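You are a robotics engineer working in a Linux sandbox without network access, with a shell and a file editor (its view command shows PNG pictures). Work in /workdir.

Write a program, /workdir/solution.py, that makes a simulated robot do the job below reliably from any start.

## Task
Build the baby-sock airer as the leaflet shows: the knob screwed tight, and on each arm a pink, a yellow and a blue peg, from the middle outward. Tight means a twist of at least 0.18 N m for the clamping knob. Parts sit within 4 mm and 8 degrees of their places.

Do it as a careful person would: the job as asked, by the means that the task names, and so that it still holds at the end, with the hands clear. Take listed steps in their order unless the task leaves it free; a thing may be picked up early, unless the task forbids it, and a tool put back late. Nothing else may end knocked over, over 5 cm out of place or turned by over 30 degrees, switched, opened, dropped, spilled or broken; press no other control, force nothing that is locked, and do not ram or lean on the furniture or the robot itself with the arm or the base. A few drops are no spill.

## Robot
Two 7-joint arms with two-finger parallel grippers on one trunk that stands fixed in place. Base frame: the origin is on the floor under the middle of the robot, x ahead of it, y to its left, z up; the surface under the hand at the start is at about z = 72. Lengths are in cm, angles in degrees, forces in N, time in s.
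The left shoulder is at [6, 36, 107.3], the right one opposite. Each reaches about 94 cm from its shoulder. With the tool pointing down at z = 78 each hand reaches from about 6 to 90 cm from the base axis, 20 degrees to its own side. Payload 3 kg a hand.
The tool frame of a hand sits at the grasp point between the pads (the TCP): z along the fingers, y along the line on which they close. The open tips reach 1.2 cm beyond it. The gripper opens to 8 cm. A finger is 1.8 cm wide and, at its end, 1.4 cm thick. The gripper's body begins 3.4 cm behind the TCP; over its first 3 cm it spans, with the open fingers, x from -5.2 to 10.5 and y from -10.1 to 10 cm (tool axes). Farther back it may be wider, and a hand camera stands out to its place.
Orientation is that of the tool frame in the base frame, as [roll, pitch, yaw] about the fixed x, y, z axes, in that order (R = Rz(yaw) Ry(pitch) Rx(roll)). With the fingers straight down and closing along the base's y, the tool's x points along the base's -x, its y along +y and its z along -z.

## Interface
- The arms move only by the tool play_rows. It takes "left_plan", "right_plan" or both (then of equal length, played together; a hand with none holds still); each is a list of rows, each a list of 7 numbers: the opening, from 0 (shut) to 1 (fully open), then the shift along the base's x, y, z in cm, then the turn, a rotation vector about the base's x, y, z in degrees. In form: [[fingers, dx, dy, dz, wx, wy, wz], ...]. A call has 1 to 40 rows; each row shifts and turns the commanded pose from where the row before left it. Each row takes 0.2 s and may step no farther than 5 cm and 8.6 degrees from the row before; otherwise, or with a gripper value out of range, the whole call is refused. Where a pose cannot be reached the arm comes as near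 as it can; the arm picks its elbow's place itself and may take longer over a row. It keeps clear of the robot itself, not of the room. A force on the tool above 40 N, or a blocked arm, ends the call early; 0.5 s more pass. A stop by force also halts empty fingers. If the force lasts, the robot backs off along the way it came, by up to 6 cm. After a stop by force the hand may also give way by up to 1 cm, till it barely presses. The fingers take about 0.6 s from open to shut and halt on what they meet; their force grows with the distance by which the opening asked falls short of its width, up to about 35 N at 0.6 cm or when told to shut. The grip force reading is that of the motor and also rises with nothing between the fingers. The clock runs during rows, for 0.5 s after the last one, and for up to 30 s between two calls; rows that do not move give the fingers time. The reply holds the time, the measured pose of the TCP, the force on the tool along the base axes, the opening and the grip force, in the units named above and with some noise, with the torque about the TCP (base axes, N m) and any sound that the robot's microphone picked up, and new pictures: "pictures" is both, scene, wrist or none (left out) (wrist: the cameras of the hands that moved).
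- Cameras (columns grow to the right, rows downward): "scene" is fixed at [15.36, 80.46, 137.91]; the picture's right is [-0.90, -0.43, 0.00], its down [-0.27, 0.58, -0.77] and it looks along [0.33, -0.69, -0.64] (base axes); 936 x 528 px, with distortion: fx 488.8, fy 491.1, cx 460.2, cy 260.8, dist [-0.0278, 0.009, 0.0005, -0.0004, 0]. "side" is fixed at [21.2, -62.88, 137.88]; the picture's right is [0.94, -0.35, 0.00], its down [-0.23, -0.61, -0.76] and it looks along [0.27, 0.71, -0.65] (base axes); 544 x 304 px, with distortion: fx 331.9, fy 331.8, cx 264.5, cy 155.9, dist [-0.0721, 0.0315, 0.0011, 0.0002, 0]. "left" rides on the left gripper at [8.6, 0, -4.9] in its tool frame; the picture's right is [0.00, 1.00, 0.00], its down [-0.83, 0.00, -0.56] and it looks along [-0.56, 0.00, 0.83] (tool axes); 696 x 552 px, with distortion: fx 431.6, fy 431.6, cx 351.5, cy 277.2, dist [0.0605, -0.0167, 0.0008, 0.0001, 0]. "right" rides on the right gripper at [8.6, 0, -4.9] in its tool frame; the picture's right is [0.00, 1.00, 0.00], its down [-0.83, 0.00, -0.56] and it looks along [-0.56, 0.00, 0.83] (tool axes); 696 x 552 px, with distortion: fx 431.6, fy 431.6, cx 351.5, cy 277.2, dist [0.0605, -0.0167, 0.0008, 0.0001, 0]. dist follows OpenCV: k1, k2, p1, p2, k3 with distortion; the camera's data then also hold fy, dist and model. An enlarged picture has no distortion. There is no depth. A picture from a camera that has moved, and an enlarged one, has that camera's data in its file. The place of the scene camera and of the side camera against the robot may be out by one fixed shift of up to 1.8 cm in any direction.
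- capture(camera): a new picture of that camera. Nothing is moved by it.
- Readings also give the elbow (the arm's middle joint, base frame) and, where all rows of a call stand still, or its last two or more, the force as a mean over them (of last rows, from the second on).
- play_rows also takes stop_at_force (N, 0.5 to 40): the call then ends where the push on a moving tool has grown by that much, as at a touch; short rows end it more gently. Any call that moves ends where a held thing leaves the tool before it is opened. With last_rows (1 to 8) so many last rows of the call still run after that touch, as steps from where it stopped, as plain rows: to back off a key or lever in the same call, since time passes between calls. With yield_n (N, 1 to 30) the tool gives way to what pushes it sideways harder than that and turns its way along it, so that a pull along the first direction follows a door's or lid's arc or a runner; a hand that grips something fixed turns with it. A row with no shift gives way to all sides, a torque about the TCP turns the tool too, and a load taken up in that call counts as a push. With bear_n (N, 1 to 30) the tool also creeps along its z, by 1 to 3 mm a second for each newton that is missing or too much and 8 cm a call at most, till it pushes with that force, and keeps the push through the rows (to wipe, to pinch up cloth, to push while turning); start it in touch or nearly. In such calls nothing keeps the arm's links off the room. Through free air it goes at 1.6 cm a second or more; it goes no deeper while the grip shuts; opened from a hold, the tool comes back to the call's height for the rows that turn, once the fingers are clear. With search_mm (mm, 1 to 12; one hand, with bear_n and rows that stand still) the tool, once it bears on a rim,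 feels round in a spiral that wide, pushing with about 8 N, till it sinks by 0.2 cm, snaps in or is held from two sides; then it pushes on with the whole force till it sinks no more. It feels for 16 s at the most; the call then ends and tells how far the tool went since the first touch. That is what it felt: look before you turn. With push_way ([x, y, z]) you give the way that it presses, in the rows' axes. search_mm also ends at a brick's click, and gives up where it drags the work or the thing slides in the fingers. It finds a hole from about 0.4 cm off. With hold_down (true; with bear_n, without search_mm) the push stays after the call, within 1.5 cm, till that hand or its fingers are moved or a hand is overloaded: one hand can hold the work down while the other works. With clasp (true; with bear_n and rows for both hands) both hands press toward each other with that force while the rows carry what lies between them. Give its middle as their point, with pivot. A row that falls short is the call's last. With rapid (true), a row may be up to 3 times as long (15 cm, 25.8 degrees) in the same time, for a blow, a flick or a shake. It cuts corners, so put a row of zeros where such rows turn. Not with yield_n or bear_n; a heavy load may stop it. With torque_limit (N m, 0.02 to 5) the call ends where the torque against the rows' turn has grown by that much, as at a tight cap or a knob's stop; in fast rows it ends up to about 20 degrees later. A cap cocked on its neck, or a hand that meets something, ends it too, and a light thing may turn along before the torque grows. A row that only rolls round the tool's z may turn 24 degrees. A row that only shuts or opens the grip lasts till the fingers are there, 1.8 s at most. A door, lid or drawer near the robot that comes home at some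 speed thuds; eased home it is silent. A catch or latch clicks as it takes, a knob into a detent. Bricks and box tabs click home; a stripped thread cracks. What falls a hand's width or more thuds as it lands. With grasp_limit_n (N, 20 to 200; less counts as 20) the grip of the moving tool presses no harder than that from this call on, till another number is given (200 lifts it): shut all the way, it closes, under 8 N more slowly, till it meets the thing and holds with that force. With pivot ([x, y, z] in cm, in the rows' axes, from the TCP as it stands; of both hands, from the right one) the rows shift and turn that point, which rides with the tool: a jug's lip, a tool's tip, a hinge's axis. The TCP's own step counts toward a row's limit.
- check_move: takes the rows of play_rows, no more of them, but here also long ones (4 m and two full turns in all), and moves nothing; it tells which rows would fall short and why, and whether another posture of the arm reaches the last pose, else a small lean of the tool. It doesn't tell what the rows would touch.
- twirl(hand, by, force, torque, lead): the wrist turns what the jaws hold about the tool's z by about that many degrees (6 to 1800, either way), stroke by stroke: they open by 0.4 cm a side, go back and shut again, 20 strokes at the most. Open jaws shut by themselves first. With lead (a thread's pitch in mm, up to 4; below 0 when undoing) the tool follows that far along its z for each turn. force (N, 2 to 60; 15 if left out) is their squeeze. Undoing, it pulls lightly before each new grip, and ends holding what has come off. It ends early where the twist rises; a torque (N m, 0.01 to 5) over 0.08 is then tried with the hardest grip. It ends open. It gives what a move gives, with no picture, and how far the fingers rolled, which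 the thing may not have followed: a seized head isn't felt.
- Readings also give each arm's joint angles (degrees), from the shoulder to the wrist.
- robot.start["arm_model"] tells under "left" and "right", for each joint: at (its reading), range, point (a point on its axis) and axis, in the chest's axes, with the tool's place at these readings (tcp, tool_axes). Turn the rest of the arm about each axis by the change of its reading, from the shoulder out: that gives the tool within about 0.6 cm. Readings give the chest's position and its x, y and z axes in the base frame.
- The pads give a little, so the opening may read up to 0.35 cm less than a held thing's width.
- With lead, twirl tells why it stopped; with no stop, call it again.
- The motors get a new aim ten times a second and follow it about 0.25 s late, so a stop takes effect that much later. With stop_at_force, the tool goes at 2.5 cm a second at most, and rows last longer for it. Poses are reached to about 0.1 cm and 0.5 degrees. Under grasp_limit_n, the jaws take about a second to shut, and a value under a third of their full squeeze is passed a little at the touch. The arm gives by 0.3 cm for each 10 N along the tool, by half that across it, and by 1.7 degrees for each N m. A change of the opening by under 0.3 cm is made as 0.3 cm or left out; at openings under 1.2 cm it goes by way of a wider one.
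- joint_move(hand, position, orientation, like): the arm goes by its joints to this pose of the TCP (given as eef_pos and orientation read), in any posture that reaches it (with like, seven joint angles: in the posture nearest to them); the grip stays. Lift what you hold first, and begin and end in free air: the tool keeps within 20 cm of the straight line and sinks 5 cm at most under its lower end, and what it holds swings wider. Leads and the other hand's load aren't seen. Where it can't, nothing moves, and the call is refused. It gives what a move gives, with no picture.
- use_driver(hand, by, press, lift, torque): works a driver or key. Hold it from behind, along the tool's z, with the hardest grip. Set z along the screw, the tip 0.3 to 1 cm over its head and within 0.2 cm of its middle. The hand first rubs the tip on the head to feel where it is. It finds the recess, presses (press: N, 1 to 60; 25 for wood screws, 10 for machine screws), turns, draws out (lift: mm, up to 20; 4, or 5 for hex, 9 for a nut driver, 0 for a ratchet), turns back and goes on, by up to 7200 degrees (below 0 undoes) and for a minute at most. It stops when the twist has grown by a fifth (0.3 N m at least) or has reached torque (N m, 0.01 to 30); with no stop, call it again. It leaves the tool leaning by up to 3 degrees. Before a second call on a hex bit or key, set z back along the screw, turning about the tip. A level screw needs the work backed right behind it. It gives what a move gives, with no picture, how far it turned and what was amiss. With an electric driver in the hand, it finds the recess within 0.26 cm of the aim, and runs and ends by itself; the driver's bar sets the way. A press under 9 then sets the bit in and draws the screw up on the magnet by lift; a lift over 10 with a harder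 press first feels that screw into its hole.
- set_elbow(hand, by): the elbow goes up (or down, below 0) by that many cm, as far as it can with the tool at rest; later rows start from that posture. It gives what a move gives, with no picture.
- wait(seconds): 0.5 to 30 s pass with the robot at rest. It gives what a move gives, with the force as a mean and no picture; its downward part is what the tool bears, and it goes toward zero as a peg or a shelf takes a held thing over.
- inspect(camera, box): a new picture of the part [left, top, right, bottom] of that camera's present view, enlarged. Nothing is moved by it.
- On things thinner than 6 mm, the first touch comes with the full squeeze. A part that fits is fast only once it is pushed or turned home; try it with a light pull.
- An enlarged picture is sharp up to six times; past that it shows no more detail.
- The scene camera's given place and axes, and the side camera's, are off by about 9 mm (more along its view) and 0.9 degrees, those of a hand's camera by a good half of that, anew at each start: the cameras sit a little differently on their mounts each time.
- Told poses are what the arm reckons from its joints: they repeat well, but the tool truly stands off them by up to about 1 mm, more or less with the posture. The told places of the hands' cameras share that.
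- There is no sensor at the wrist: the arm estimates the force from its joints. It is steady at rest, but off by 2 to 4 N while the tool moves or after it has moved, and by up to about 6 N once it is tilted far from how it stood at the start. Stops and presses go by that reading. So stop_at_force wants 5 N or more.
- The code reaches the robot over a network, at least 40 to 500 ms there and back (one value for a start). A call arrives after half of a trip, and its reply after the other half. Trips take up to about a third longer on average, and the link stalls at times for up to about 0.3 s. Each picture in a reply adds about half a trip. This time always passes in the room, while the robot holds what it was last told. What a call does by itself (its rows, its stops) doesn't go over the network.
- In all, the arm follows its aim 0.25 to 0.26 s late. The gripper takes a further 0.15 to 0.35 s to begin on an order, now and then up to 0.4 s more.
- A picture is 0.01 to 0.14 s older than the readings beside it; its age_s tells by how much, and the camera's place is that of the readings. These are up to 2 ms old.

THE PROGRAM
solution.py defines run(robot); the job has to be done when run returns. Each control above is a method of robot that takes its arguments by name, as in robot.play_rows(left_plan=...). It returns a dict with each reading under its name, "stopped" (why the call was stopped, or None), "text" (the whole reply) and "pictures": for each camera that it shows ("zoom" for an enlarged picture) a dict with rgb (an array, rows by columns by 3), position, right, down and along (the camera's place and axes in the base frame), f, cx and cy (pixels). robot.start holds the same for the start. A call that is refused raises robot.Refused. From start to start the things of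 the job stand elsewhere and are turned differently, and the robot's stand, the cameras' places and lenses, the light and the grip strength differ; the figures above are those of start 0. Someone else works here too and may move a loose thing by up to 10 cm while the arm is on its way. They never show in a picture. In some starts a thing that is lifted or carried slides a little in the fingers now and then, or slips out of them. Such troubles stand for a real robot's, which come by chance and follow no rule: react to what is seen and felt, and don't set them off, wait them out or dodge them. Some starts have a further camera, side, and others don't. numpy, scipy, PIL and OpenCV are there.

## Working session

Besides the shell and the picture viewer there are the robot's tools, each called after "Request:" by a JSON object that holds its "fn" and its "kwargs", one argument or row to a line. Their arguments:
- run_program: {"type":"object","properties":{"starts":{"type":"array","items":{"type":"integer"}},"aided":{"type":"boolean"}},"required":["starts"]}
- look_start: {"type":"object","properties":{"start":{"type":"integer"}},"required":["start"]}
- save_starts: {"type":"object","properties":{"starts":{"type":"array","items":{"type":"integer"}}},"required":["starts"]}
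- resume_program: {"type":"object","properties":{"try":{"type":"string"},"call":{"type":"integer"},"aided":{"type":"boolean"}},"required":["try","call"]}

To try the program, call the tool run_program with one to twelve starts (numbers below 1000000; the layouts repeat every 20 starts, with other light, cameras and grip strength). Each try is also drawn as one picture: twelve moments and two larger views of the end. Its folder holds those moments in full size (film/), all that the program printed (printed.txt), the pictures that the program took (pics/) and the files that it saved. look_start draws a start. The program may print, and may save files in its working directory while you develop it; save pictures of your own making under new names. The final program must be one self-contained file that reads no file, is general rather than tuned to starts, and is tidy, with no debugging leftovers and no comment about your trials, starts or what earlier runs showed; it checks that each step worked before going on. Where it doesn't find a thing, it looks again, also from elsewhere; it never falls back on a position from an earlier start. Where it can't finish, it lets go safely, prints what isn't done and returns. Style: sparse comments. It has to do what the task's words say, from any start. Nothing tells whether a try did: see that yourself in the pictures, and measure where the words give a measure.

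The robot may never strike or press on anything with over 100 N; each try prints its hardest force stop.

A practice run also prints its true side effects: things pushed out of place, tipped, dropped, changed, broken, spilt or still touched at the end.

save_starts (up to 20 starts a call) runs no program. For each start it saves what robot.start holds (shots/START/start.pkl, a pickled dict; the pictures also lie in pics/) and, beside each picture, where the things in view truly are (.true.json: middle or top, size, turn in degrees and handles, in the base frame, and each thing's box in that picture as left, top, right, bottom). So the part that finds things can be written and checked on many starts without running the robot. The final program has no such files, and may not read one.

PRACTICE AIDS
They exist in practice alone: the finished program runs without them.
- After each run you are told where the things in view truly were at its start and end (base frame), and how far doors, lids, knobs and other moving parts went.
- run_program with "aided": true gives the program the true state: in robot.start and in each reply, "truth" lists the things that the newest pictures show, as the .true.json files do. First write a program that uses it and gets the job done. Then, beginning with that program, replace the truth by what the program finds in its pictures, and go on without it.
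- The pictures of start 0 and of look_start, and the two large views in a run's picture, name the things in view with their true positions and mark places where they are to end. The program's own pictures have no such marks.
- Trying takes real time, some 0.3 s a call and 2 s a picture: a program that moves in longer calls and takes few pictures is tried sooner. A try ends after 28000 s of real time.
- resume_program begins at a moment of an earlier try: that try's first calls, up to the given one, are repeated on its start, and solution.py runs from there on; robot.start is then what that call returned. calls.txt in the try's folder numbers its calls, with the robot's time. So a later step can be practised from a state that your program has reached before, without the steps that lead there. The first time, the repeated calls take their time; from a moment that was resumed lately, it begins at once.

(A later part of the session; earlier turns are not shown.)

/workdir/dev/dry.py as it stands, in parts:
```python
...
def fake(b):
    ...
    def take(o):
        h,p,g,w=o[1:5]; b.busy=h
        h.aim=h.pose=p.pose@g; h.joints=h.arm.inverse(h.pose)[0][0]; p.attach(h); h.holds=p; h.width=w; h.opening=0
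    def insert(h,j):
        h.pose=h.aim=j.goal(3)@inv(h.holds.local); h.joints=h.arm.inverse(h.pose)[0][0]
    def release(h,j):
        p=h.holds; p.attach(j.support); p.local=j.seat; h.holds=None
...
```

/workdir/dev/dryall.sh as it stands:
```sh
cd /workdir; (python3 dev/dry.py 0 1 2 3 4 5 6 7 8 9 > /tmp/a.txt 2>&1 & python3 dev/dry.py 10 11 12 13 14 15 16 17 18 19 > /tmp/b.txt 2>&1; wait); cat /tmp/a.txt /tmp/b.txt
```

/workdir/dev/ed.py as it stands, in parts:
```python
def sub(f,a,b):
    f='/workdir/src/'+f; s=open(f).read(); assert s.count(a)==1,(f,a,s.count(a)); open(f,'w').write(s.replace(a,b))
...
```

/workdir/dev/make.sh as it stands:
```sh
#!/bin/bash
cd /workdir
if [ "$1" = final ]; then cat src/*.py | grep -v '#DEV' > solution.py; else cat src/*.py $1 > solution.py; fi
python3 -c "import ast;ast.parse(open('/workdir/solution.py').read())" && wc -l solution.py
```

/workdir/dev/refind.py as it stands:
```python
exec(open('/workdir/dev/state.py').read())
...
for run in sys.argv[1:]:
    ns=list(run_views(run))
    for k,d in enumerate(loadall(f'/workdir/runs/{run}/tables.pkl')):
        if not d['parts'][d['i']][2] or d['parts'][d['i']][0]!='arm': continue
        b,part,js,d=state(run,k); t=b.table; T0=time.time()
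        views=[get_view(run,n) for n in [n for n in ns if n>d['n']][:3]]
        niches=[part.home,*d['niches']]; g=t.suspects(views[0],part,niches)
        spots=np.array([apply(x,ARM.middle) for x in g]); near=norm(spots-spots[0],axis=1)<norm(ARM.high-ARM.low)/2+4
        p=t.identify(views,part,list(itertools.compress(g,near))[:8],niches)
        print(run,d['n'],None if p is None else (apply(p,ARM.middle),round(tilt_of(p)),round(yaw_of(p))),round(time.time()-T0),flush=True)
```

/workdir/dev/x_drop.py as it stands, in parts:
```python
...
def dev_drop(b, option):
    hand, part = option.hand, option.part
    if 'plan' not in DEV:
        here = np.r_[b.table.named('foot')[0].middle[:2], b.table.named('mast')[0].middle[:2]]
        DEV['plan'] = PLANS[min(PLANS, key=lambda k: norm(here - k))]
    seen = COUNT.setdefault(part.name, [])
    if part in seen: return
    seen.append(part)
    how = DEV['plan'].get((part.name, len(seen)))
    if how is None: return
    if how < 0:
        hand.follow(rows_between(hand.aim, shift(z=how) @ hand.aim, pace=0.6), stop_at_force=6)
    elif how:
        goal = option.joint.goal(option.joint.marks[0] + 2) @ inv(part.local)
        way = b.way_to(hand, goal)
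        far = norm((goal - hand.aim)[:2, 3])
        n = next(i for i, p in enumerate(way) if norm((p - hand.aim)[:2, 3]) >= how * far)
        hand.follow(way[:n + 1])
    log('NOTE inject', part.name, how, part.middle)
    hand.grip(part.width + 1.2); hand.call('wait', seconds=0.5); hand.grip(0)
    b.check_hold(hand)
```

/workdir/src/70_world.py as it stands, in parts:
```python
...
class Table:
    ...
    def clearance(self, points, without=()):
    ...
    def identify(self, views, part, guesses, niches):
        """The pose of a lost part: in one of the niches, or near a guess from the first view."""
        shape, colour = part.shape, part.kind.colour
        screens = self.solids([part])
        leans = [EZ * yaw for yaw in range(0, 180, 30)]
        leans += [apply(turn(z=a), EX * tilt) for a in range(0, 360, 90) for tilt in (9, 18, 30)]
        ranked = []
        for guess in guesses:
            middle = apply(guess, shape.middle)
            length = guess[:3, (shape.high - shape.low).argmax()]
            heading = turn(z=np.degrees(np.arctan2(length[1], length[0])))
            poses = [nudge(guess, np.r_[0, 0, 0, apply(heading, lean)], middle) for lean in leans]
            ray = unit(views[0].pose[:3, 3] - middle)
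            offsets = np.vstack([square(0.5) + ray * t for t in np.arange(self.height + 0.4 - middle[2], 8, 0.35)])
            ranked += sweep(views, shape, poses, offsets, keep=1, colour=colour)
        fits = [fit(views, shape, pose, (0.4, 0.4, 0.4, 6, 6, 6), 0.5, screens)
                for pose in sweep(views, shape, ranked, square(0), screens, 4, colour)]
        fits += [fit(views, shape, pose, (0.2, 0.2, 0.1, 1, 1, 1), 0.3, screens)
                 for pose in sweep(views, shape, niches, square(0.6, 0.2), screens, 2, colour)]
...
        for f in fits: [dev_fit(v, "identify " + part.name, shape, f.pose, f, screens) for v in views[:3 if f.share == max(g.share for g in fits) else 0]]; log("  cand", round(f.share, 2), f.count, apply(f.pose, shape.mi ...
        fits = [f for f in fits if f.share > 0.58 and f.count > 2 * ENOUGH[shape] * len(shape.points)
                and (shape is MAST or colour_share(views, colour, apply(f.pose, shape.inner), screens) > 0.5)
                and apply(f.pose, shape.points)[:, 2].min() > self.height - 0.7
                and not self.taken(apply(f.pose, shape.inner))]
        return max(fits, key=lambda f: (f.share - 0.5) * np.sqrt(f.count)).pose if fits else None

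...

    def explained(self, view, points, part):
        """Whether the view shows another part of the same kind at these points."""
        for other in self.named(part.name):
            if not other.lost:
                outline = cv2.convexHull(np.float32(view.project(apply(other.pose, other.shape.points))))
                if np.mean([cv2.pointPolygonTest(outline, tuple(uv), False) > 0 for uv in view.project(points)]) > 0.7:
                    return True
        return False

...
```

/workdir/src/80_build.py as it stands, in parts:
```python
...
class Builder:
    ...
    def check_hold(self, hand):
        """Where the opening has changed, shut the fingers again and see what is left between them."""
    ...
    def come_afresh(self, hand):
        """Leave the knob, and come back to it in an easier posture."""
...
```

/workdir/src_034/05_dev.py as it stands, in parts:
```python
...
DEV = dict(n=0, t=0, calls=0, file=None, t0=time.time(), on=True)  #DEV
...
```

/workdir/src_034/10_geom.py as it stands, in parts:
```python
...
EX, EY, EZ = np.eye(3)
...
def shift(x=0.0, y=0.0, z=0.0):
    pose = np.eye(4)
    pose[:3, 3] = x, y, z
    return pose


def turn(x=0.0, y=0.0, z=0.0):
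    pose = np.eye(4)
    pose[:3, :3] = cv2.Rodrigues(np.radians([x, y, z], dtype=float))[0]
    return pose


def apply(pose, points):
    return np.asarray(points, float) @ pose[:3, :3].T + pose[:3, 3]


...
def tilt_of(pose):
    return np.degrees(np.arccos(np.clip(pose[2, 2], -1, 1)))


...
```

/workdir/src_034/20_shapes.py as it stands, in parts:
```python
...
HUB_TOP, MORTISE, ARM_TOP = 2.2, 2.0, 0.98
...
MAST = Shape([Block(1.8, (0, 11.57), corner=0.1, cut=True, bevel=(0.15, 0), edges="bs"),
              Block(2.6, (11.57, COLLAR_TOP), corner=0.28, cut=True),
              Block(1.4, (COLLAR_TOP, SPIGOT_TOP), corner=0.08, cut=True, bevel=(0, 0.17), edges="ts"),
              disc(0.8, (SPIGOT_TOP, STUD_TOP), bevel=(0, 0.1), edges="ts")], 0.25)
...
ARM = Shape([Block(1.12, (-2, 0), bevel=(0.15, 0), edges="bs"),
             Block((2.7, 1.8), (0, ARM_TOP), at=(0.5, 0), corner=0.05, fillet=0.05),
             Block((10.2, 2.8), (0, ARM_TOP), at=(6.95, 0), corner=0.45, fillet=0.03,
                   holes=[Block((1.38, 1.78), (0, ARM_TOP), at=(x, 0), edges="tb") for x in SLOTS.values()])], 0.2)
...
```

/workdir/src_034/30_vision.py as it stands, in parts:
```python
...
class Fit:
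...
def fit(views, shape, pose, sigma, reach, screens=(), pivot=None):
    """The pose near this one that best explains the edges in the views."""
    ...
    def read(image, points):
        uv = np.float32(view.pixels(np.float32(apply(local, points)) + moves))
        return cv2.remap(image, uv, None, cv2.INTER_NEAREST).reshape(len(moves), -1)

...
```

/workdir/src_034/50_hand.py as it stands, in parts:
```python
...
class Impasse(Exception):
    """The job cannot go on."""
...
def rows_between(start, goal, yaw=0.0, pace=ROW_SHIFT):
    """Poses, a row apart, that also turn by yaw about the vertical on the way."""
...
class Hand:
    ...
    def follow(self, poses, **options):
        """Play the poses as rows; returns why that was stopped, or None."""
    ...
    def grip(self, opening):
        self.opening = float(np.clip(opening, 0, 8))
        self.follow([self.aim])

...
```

View /tmp/m.png

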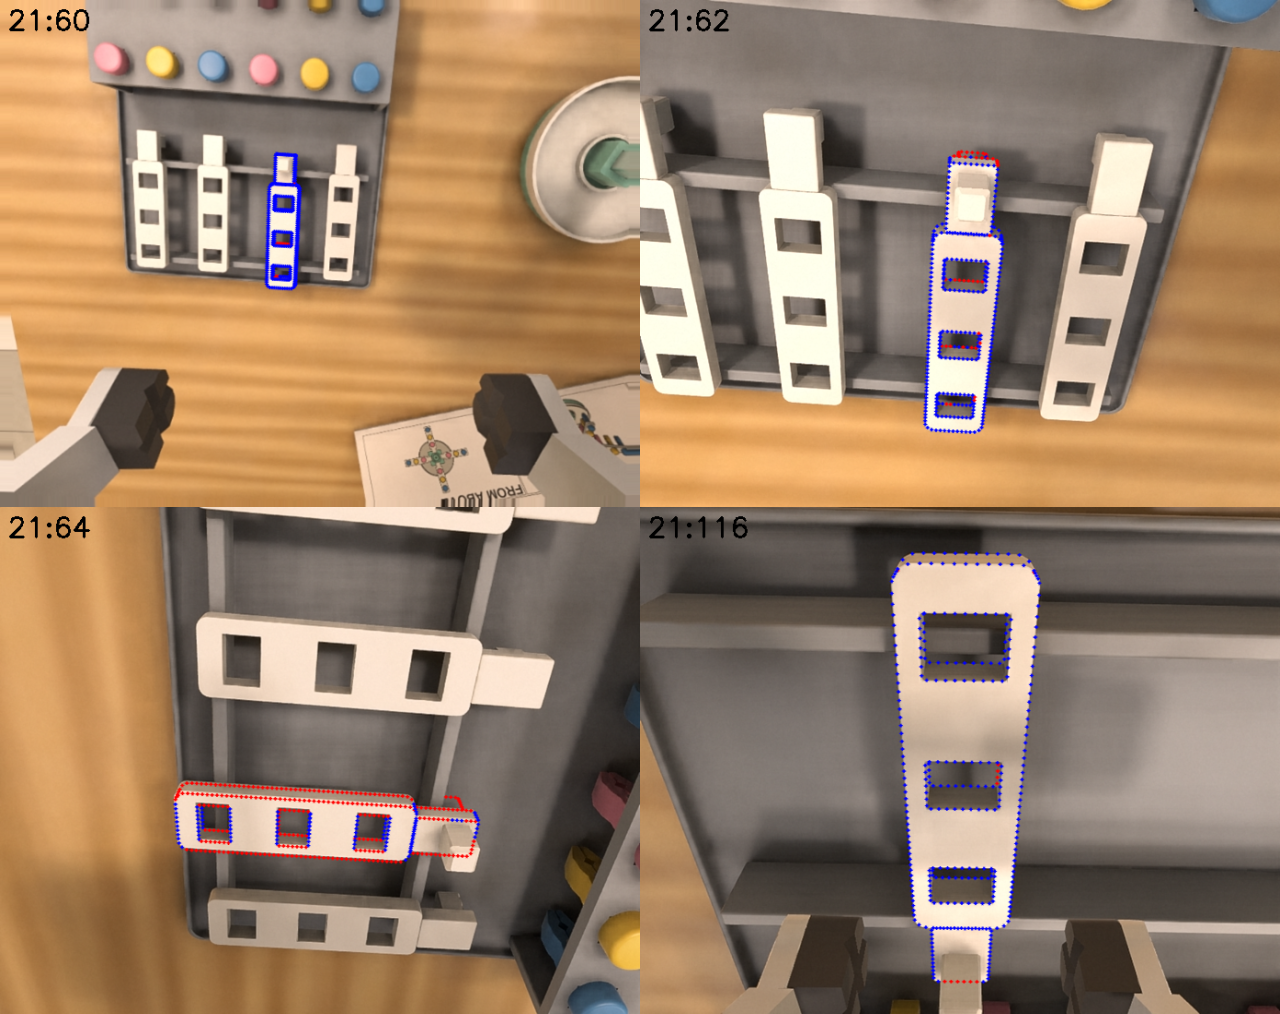

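```bash
cd /workdir && cat > /tmp/e.py <<'EOF'
exec(open('/workdir/dev/ed.py').read())
sub('70_world.py','''        fits += [fit(views, ARM, f.pose @ shift(z=ARM_TOP) @ turn(x=180), (0.2, 0.2, 0.1, 1, 1, 1), 0.3, screens)
                 for f in fits if shape is ARM and f.share > 0.58]
''','''        if shape is ARM:
            fits = [self.right_way_up(views, f, screens) for f in fits]
''')
sub('70_world.py','''    def explained(self''','''    def right_way_up(self, views, arm, screens):
        """Of an arm's fit and that of the arm turned over, the one that explains more of the tenon."""
        over = fit(views, ARM, arm.pose @ shift(z=ARM_TOP) @ turn(x=180), (0.2, 0.2, 0.1, 1, 1, 1), 0.3, screens)
        if arm.share > 0.8: log("  way up", round(tilt_of(arm.pose)), [round((f.share - 0.3) * f.count) for f in (arm, over)])  #DEV
        return max(arm, over, key=lambda f: (f.share - 0.3) * f.count)

    def explained(self''')
EOF
grep -c right_way_up src/70_world.py; python3 /tmp/e.py; dev/make.sh
sed -i 's/^log=lambda.*/log=lambda *a: a[0]=="  way up" and print(a[1:],end=" ")/' dev/refind.py
python3 dev/refind.py 034_start21 034_start32 034_start35 034_start26 > /tmp/a.txt 2>&1 & python3 dev/refind.py 034_start27 034_start36 034_start37 034_start42 031_start21 031_start27 > /tmp/b.txt 2>&1; wait; cat /tmp/a.txt /tmp/b.txt
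```

```text
0
2128 solution.py
(180, [791, 743]) (0, [743, 785]) (0, [748, 785]) (180, [790, 744]) 034_start21 58 (array([ 55.511, -23.559,  76.392]), 180, -3) 43
(15, [657, 704]) (165, [706, 657]) (15, [657, 705]) 034_start21 130 (array([45.075,  1.885, 76.896]), 165, -100) 48
(178, [786, 745]) (178, [788, 746]) (2, [754, 785]) (2, [747, 786]) 034_start21 161 (array([40.877, -2.107, 73.481]), 178, -66) 47
(0, [710, 651]) (180, [651, 710]) 034_start32 121 (array([ 50.456, -19.466,  74.428]), 0, 5) 43
(17, [796, 715]) (163, [713, 797]) (17, [796, 715]) 034_start32 138 (array([ 51.155, -12.443,  73.947]), 17, 17) 55
(17, [771, 687]) (163, [687, 771]) (17, [771, 687]) (163, [687, 771]) 034_start35 77 (array([ 56.205, -29.048,  73.96 ]), 17, 8) 57
(15, [797, 728]) (164, [727, 796]) (16, [558, 542]) 034_start35 113 (array([ 57.527, -23.756,  73.754]), 15, 19) 54
(16, [758, 706]) (164, [703, 759]) 034_start26 106 (array([ 58.189, -32.093,  73.723]), 16, 24) 46
(91, [630, 526]) 034_start27 91 (array([57.174, -1.18 , 73.343]), 91, -16) 45
(178, [769, 726]) (178, [768, 726]) 034_start36 92 (array([53.352, -1.237, 73.452]), 178, 53) 46
(9, [739, 682]) (171, [682, 739]) 034_start37 58 (array([49.164, -6.665, 72.991]), 9, -42) 51
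(24, [751, 652]) (156, [652, 752]) 034_start42 104 (array([ 48.757, -21.542,  74.039]), 24, 59) 49
(18, [790, 721]) (162, [720, 790]) (18, [539, 524]) 031_start21 51 (array([ 52.285, -21.521,  73.954]), 18, -7) 53
(52, [607, 495]) 031_start27 94 (array([ 53.576, -10.152,  73.791]), 52, -17) 55
(0, [739, 669]) (180, [667, 739]) (0, [739, 668]) (0, [738, 669]) 031_start27 126 (array([ 54.481, -30.036,  74.372]), 0, -1) 55
```

```bash
cd /workdir && python3 - <<'EOF'
s=open('dev/dry.py').read()
s=s.replace("h.width=w; h.opening=0\n","h.width=w; h.opening=0\n        L=7.5 if p.hangs else 4.9 if p.shape is MAST else 2.3; c=b.table.clearance((apply(p.pose, p.shape.points[::3]) + np.arange(L, 18, 0.5)[:, None, None] * EZ).reshape(-1,3),[p])\n        if c<0.8: print('tight lift',p.name,round(c,2))\n")
open('dev/dry.py','w').write(s)
EOF
bash dev/dryall.sh
```

```text
0 9 dL0 mL3 hL1 aL2 aL3 aR3 aR2 kL2 pL1 pL1 pL3 pL3 yL1 yL2 yL2 yR2 bR1 bR1 bR1 bL3
1 8 dL0 mL1 hL0 aR3 aR2 aR2 aR3 kL2 pR2 pR0 pR1 pR3 yR1 yR0 yR1 yR2 bR0 bR0 bR1 bR2
2 9 dL0 mL2 hL2 aR3 aR2 aR2 aR3 kL2 pL2 pL3 pR4 pR4 yR1 yR3 yR3 yR6 bR0 bR2 bR2 bR4
3 8 dL0 mL1 hL1 aL2 aL3 aR3 aR2 kL2 pL1 pL1 pR2 pR4 yR1 yR1 yR1 yR2 bR0 bR1 bR2 bR2
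4 7 dL0 mL0 hL0 aR3 aR2 aR2 aR2 kL2 pR2 pR0 pR0 pR0 yR0 yR0 yR1 yR1 bR0 bR0 bR2 bR2
5 8 dL0 mL1 hL0 aL2 aL3 aR3 aR2 kL2 pL1 pL1 pR2 pR3 yR1 yR0 yR1 yR3 bR0 bR0 bR2 bR2
6 8 dL0 mL0 hL0 aR3 aR2 aR2 aR2 kL2 pL2 pL2 pR2 pR0 yR0 yR0 yR0 yR1 bR0 bR0 bR0 bR2
7 8 dL0 mL1 hL1 aL2 aL3 aR3 aR2 kL2 pL1 pL1 pR2 pR2 yR0 yR0 yR1 yR2 bR0 bR1 bR1 bR2
8 8 dL0 mL2 hL2 aL3 aR3 aR2 aR2 kL2 pR2 pR2 pR3 pR5 yR1 yR2 yR2 yR4 bR1 bR1 bR1 bR4
9 8 dL0 mL2 hL2 aL2 aR3 aR2 aR2 kL2 pL2 pL2 pR3 pR5 yR0 yR1 yR2 yR4 bR1 bR1 bR1 bL4
10 8 dL0 mL0 hL1 aR3 aR2 aR2 aR3 kL2 pR2 pR0 pR2 pR4 yR1 yR0 yR1 yR4 bR1 bR0 bR1 bR3
11 11 dL0 mL1 hL1 aL2 aL2 aR3 aR2 kL2 pL1 pL1 pR2 pR2 yR0 yR0 yR1 yR2 bR1 bR1 bR2 bR3
12 8 dL0 mL2 hL0 aL2 aL2 aR3 aR3 kL2 pL1 pL1 pR2 pR2 yR1 yR0 yR2 yR2 bR0 bR1 bL2 bL0
13 8 dL0 mL2 hL2 aL2 aL2 aL2 aL4 kL0 pL0 pL0 pL2 pL2 yL1 yL1 yL1 yL1 bL1 bL0 bL1 bL2
14 37 dL0 mL1 hL1 aL2 aL3 aR3 aR2 kL2 pL1 pR2 pR1 pR3 yR0 yR1 yR1 yR2 bR1 bR2 bR2 bR4
15 7 dL0 mL0 hL0 aL2 aR3 aR2 aR3 kL2 pL1 pL1 pR2 pR0 yR0 yR0 yR1 yR2 bR0 bR0 bL2 bL0
16 8 dL0 mL2 hL1 aL2 aL2 aR3 aR3 kL2 pL1 pL1 pR2 pL4 yL1 yL1 yL2 yL2 bL0 bL0 bL2 bL2
17 8 dL0 mL1 hL0 aL2 aR3 aR2 aR2 kL2 pL1 pL2 pR2 pR3 yR1 yR0 yR1 yR2 bR0 bR0 bR1 bR2
18 9 dL0 mL0 hL0 aL2 aL2 aL2 aL4 kL3 pL1 pL1 pL1 pL1 yL0 yL1 yL1 yL1 bL0 bL0 bL0 bL1
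19 7 dL0 mL2 hL3 aR3 aR2 aR2 aR2 kL2 pL2 pL2 pR2 pR4 yR2 yR2 yL3 yL5 bL1 bL2 bL3 bR4
```

```bash
cd /workdir && cp -r src src_035 && python3 - <<'EOF'
s=open('dev/x_drop.py').read()
keys=list(eval(s.split('\n')[1].split('=',1)[1]))
plans=[{('mast',1):'stud',('arm',1):0.05,('knob',1):0.05},
{('mast',1):0,('arm',2):0.1,('knob',1):0.1,('pink peg',2):0.02},
{('mast',1):0.3,('arm',3):0.05,('knob',1):0.12},
{('mast',1):0.08,('arm',4):0.15,('pink peg',4):0.02},
{('dish',1):0.2,('hub',1):0.3,('arm',1):0.02,('knob',1):0.2},
{('mast',1):0,('arm',2):0.03,('pink peg',1):0.15},
{('hub',1):0.2,('arm',4):0.02,('knob',1):0.15},
{('mast',1):'stud',('arm',3):0.02,('knob',1):0.1},
{('mast',1):0.2,('arm',2):0.2,('knob',1):0.2},
{('dish',1):0.1,('arm',1):0.1,('knob',1):0.07},
{('mast',1):0,('hub',1):0.15,('arm',2):0.08,('pink peg',3):0.08},
{('mast',1):0.25,('arm',3):0.1,('knob',1):0.02}]
body=s.split('\n',2)[2]
body=body.replace("    if how < 0:\n        hand.follow(rows_between(hand.aim, shift(z=how) @ hand.aim, pace=0.6), stop_at_force=6)\n",
"""    if how == 'stud':
        hand.follow(rows_between(hand.aim, shift(z=-4.8) @ hand.aim, pace=0.5), stop_at_force=6)
        hand.grip(3); hand.follow([shift(z=2.6) @ hand.aim]); hand.grip(0); log('NOTE inject stud', hand.width)
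        return b.check_hold(hand)
""")
body+='''
_fill = Builder.fill
def fill(self, name, *joints):
    if name == 'yellow peg': raise Impasse('dev stop')
    return _fill(self, name, *joints)
Builder.fill = fill
_call = Hand.call
def call(self, control, **a):
    r = _call(self, control, **a)
    if control == 'twirl' and 'afresh' not in DEV and ('dish', 1) in DEV['plan']:
        DEV['afresh'] = 1; DEV['b'].come_afresh(self)
    return r
Hand.call = call
_build = Builder.build
def build(self): DEV['b'] = self; _build(self)
Builder.build = build
'''
open('dev/x_drop2.py','w').write('\nPLANS = '+repr(dict(zip(keys,plans)))+'\n'+body)
EOF
dev/make.sh dev/x_drop2.py
```

```text
2170 solution.py
```

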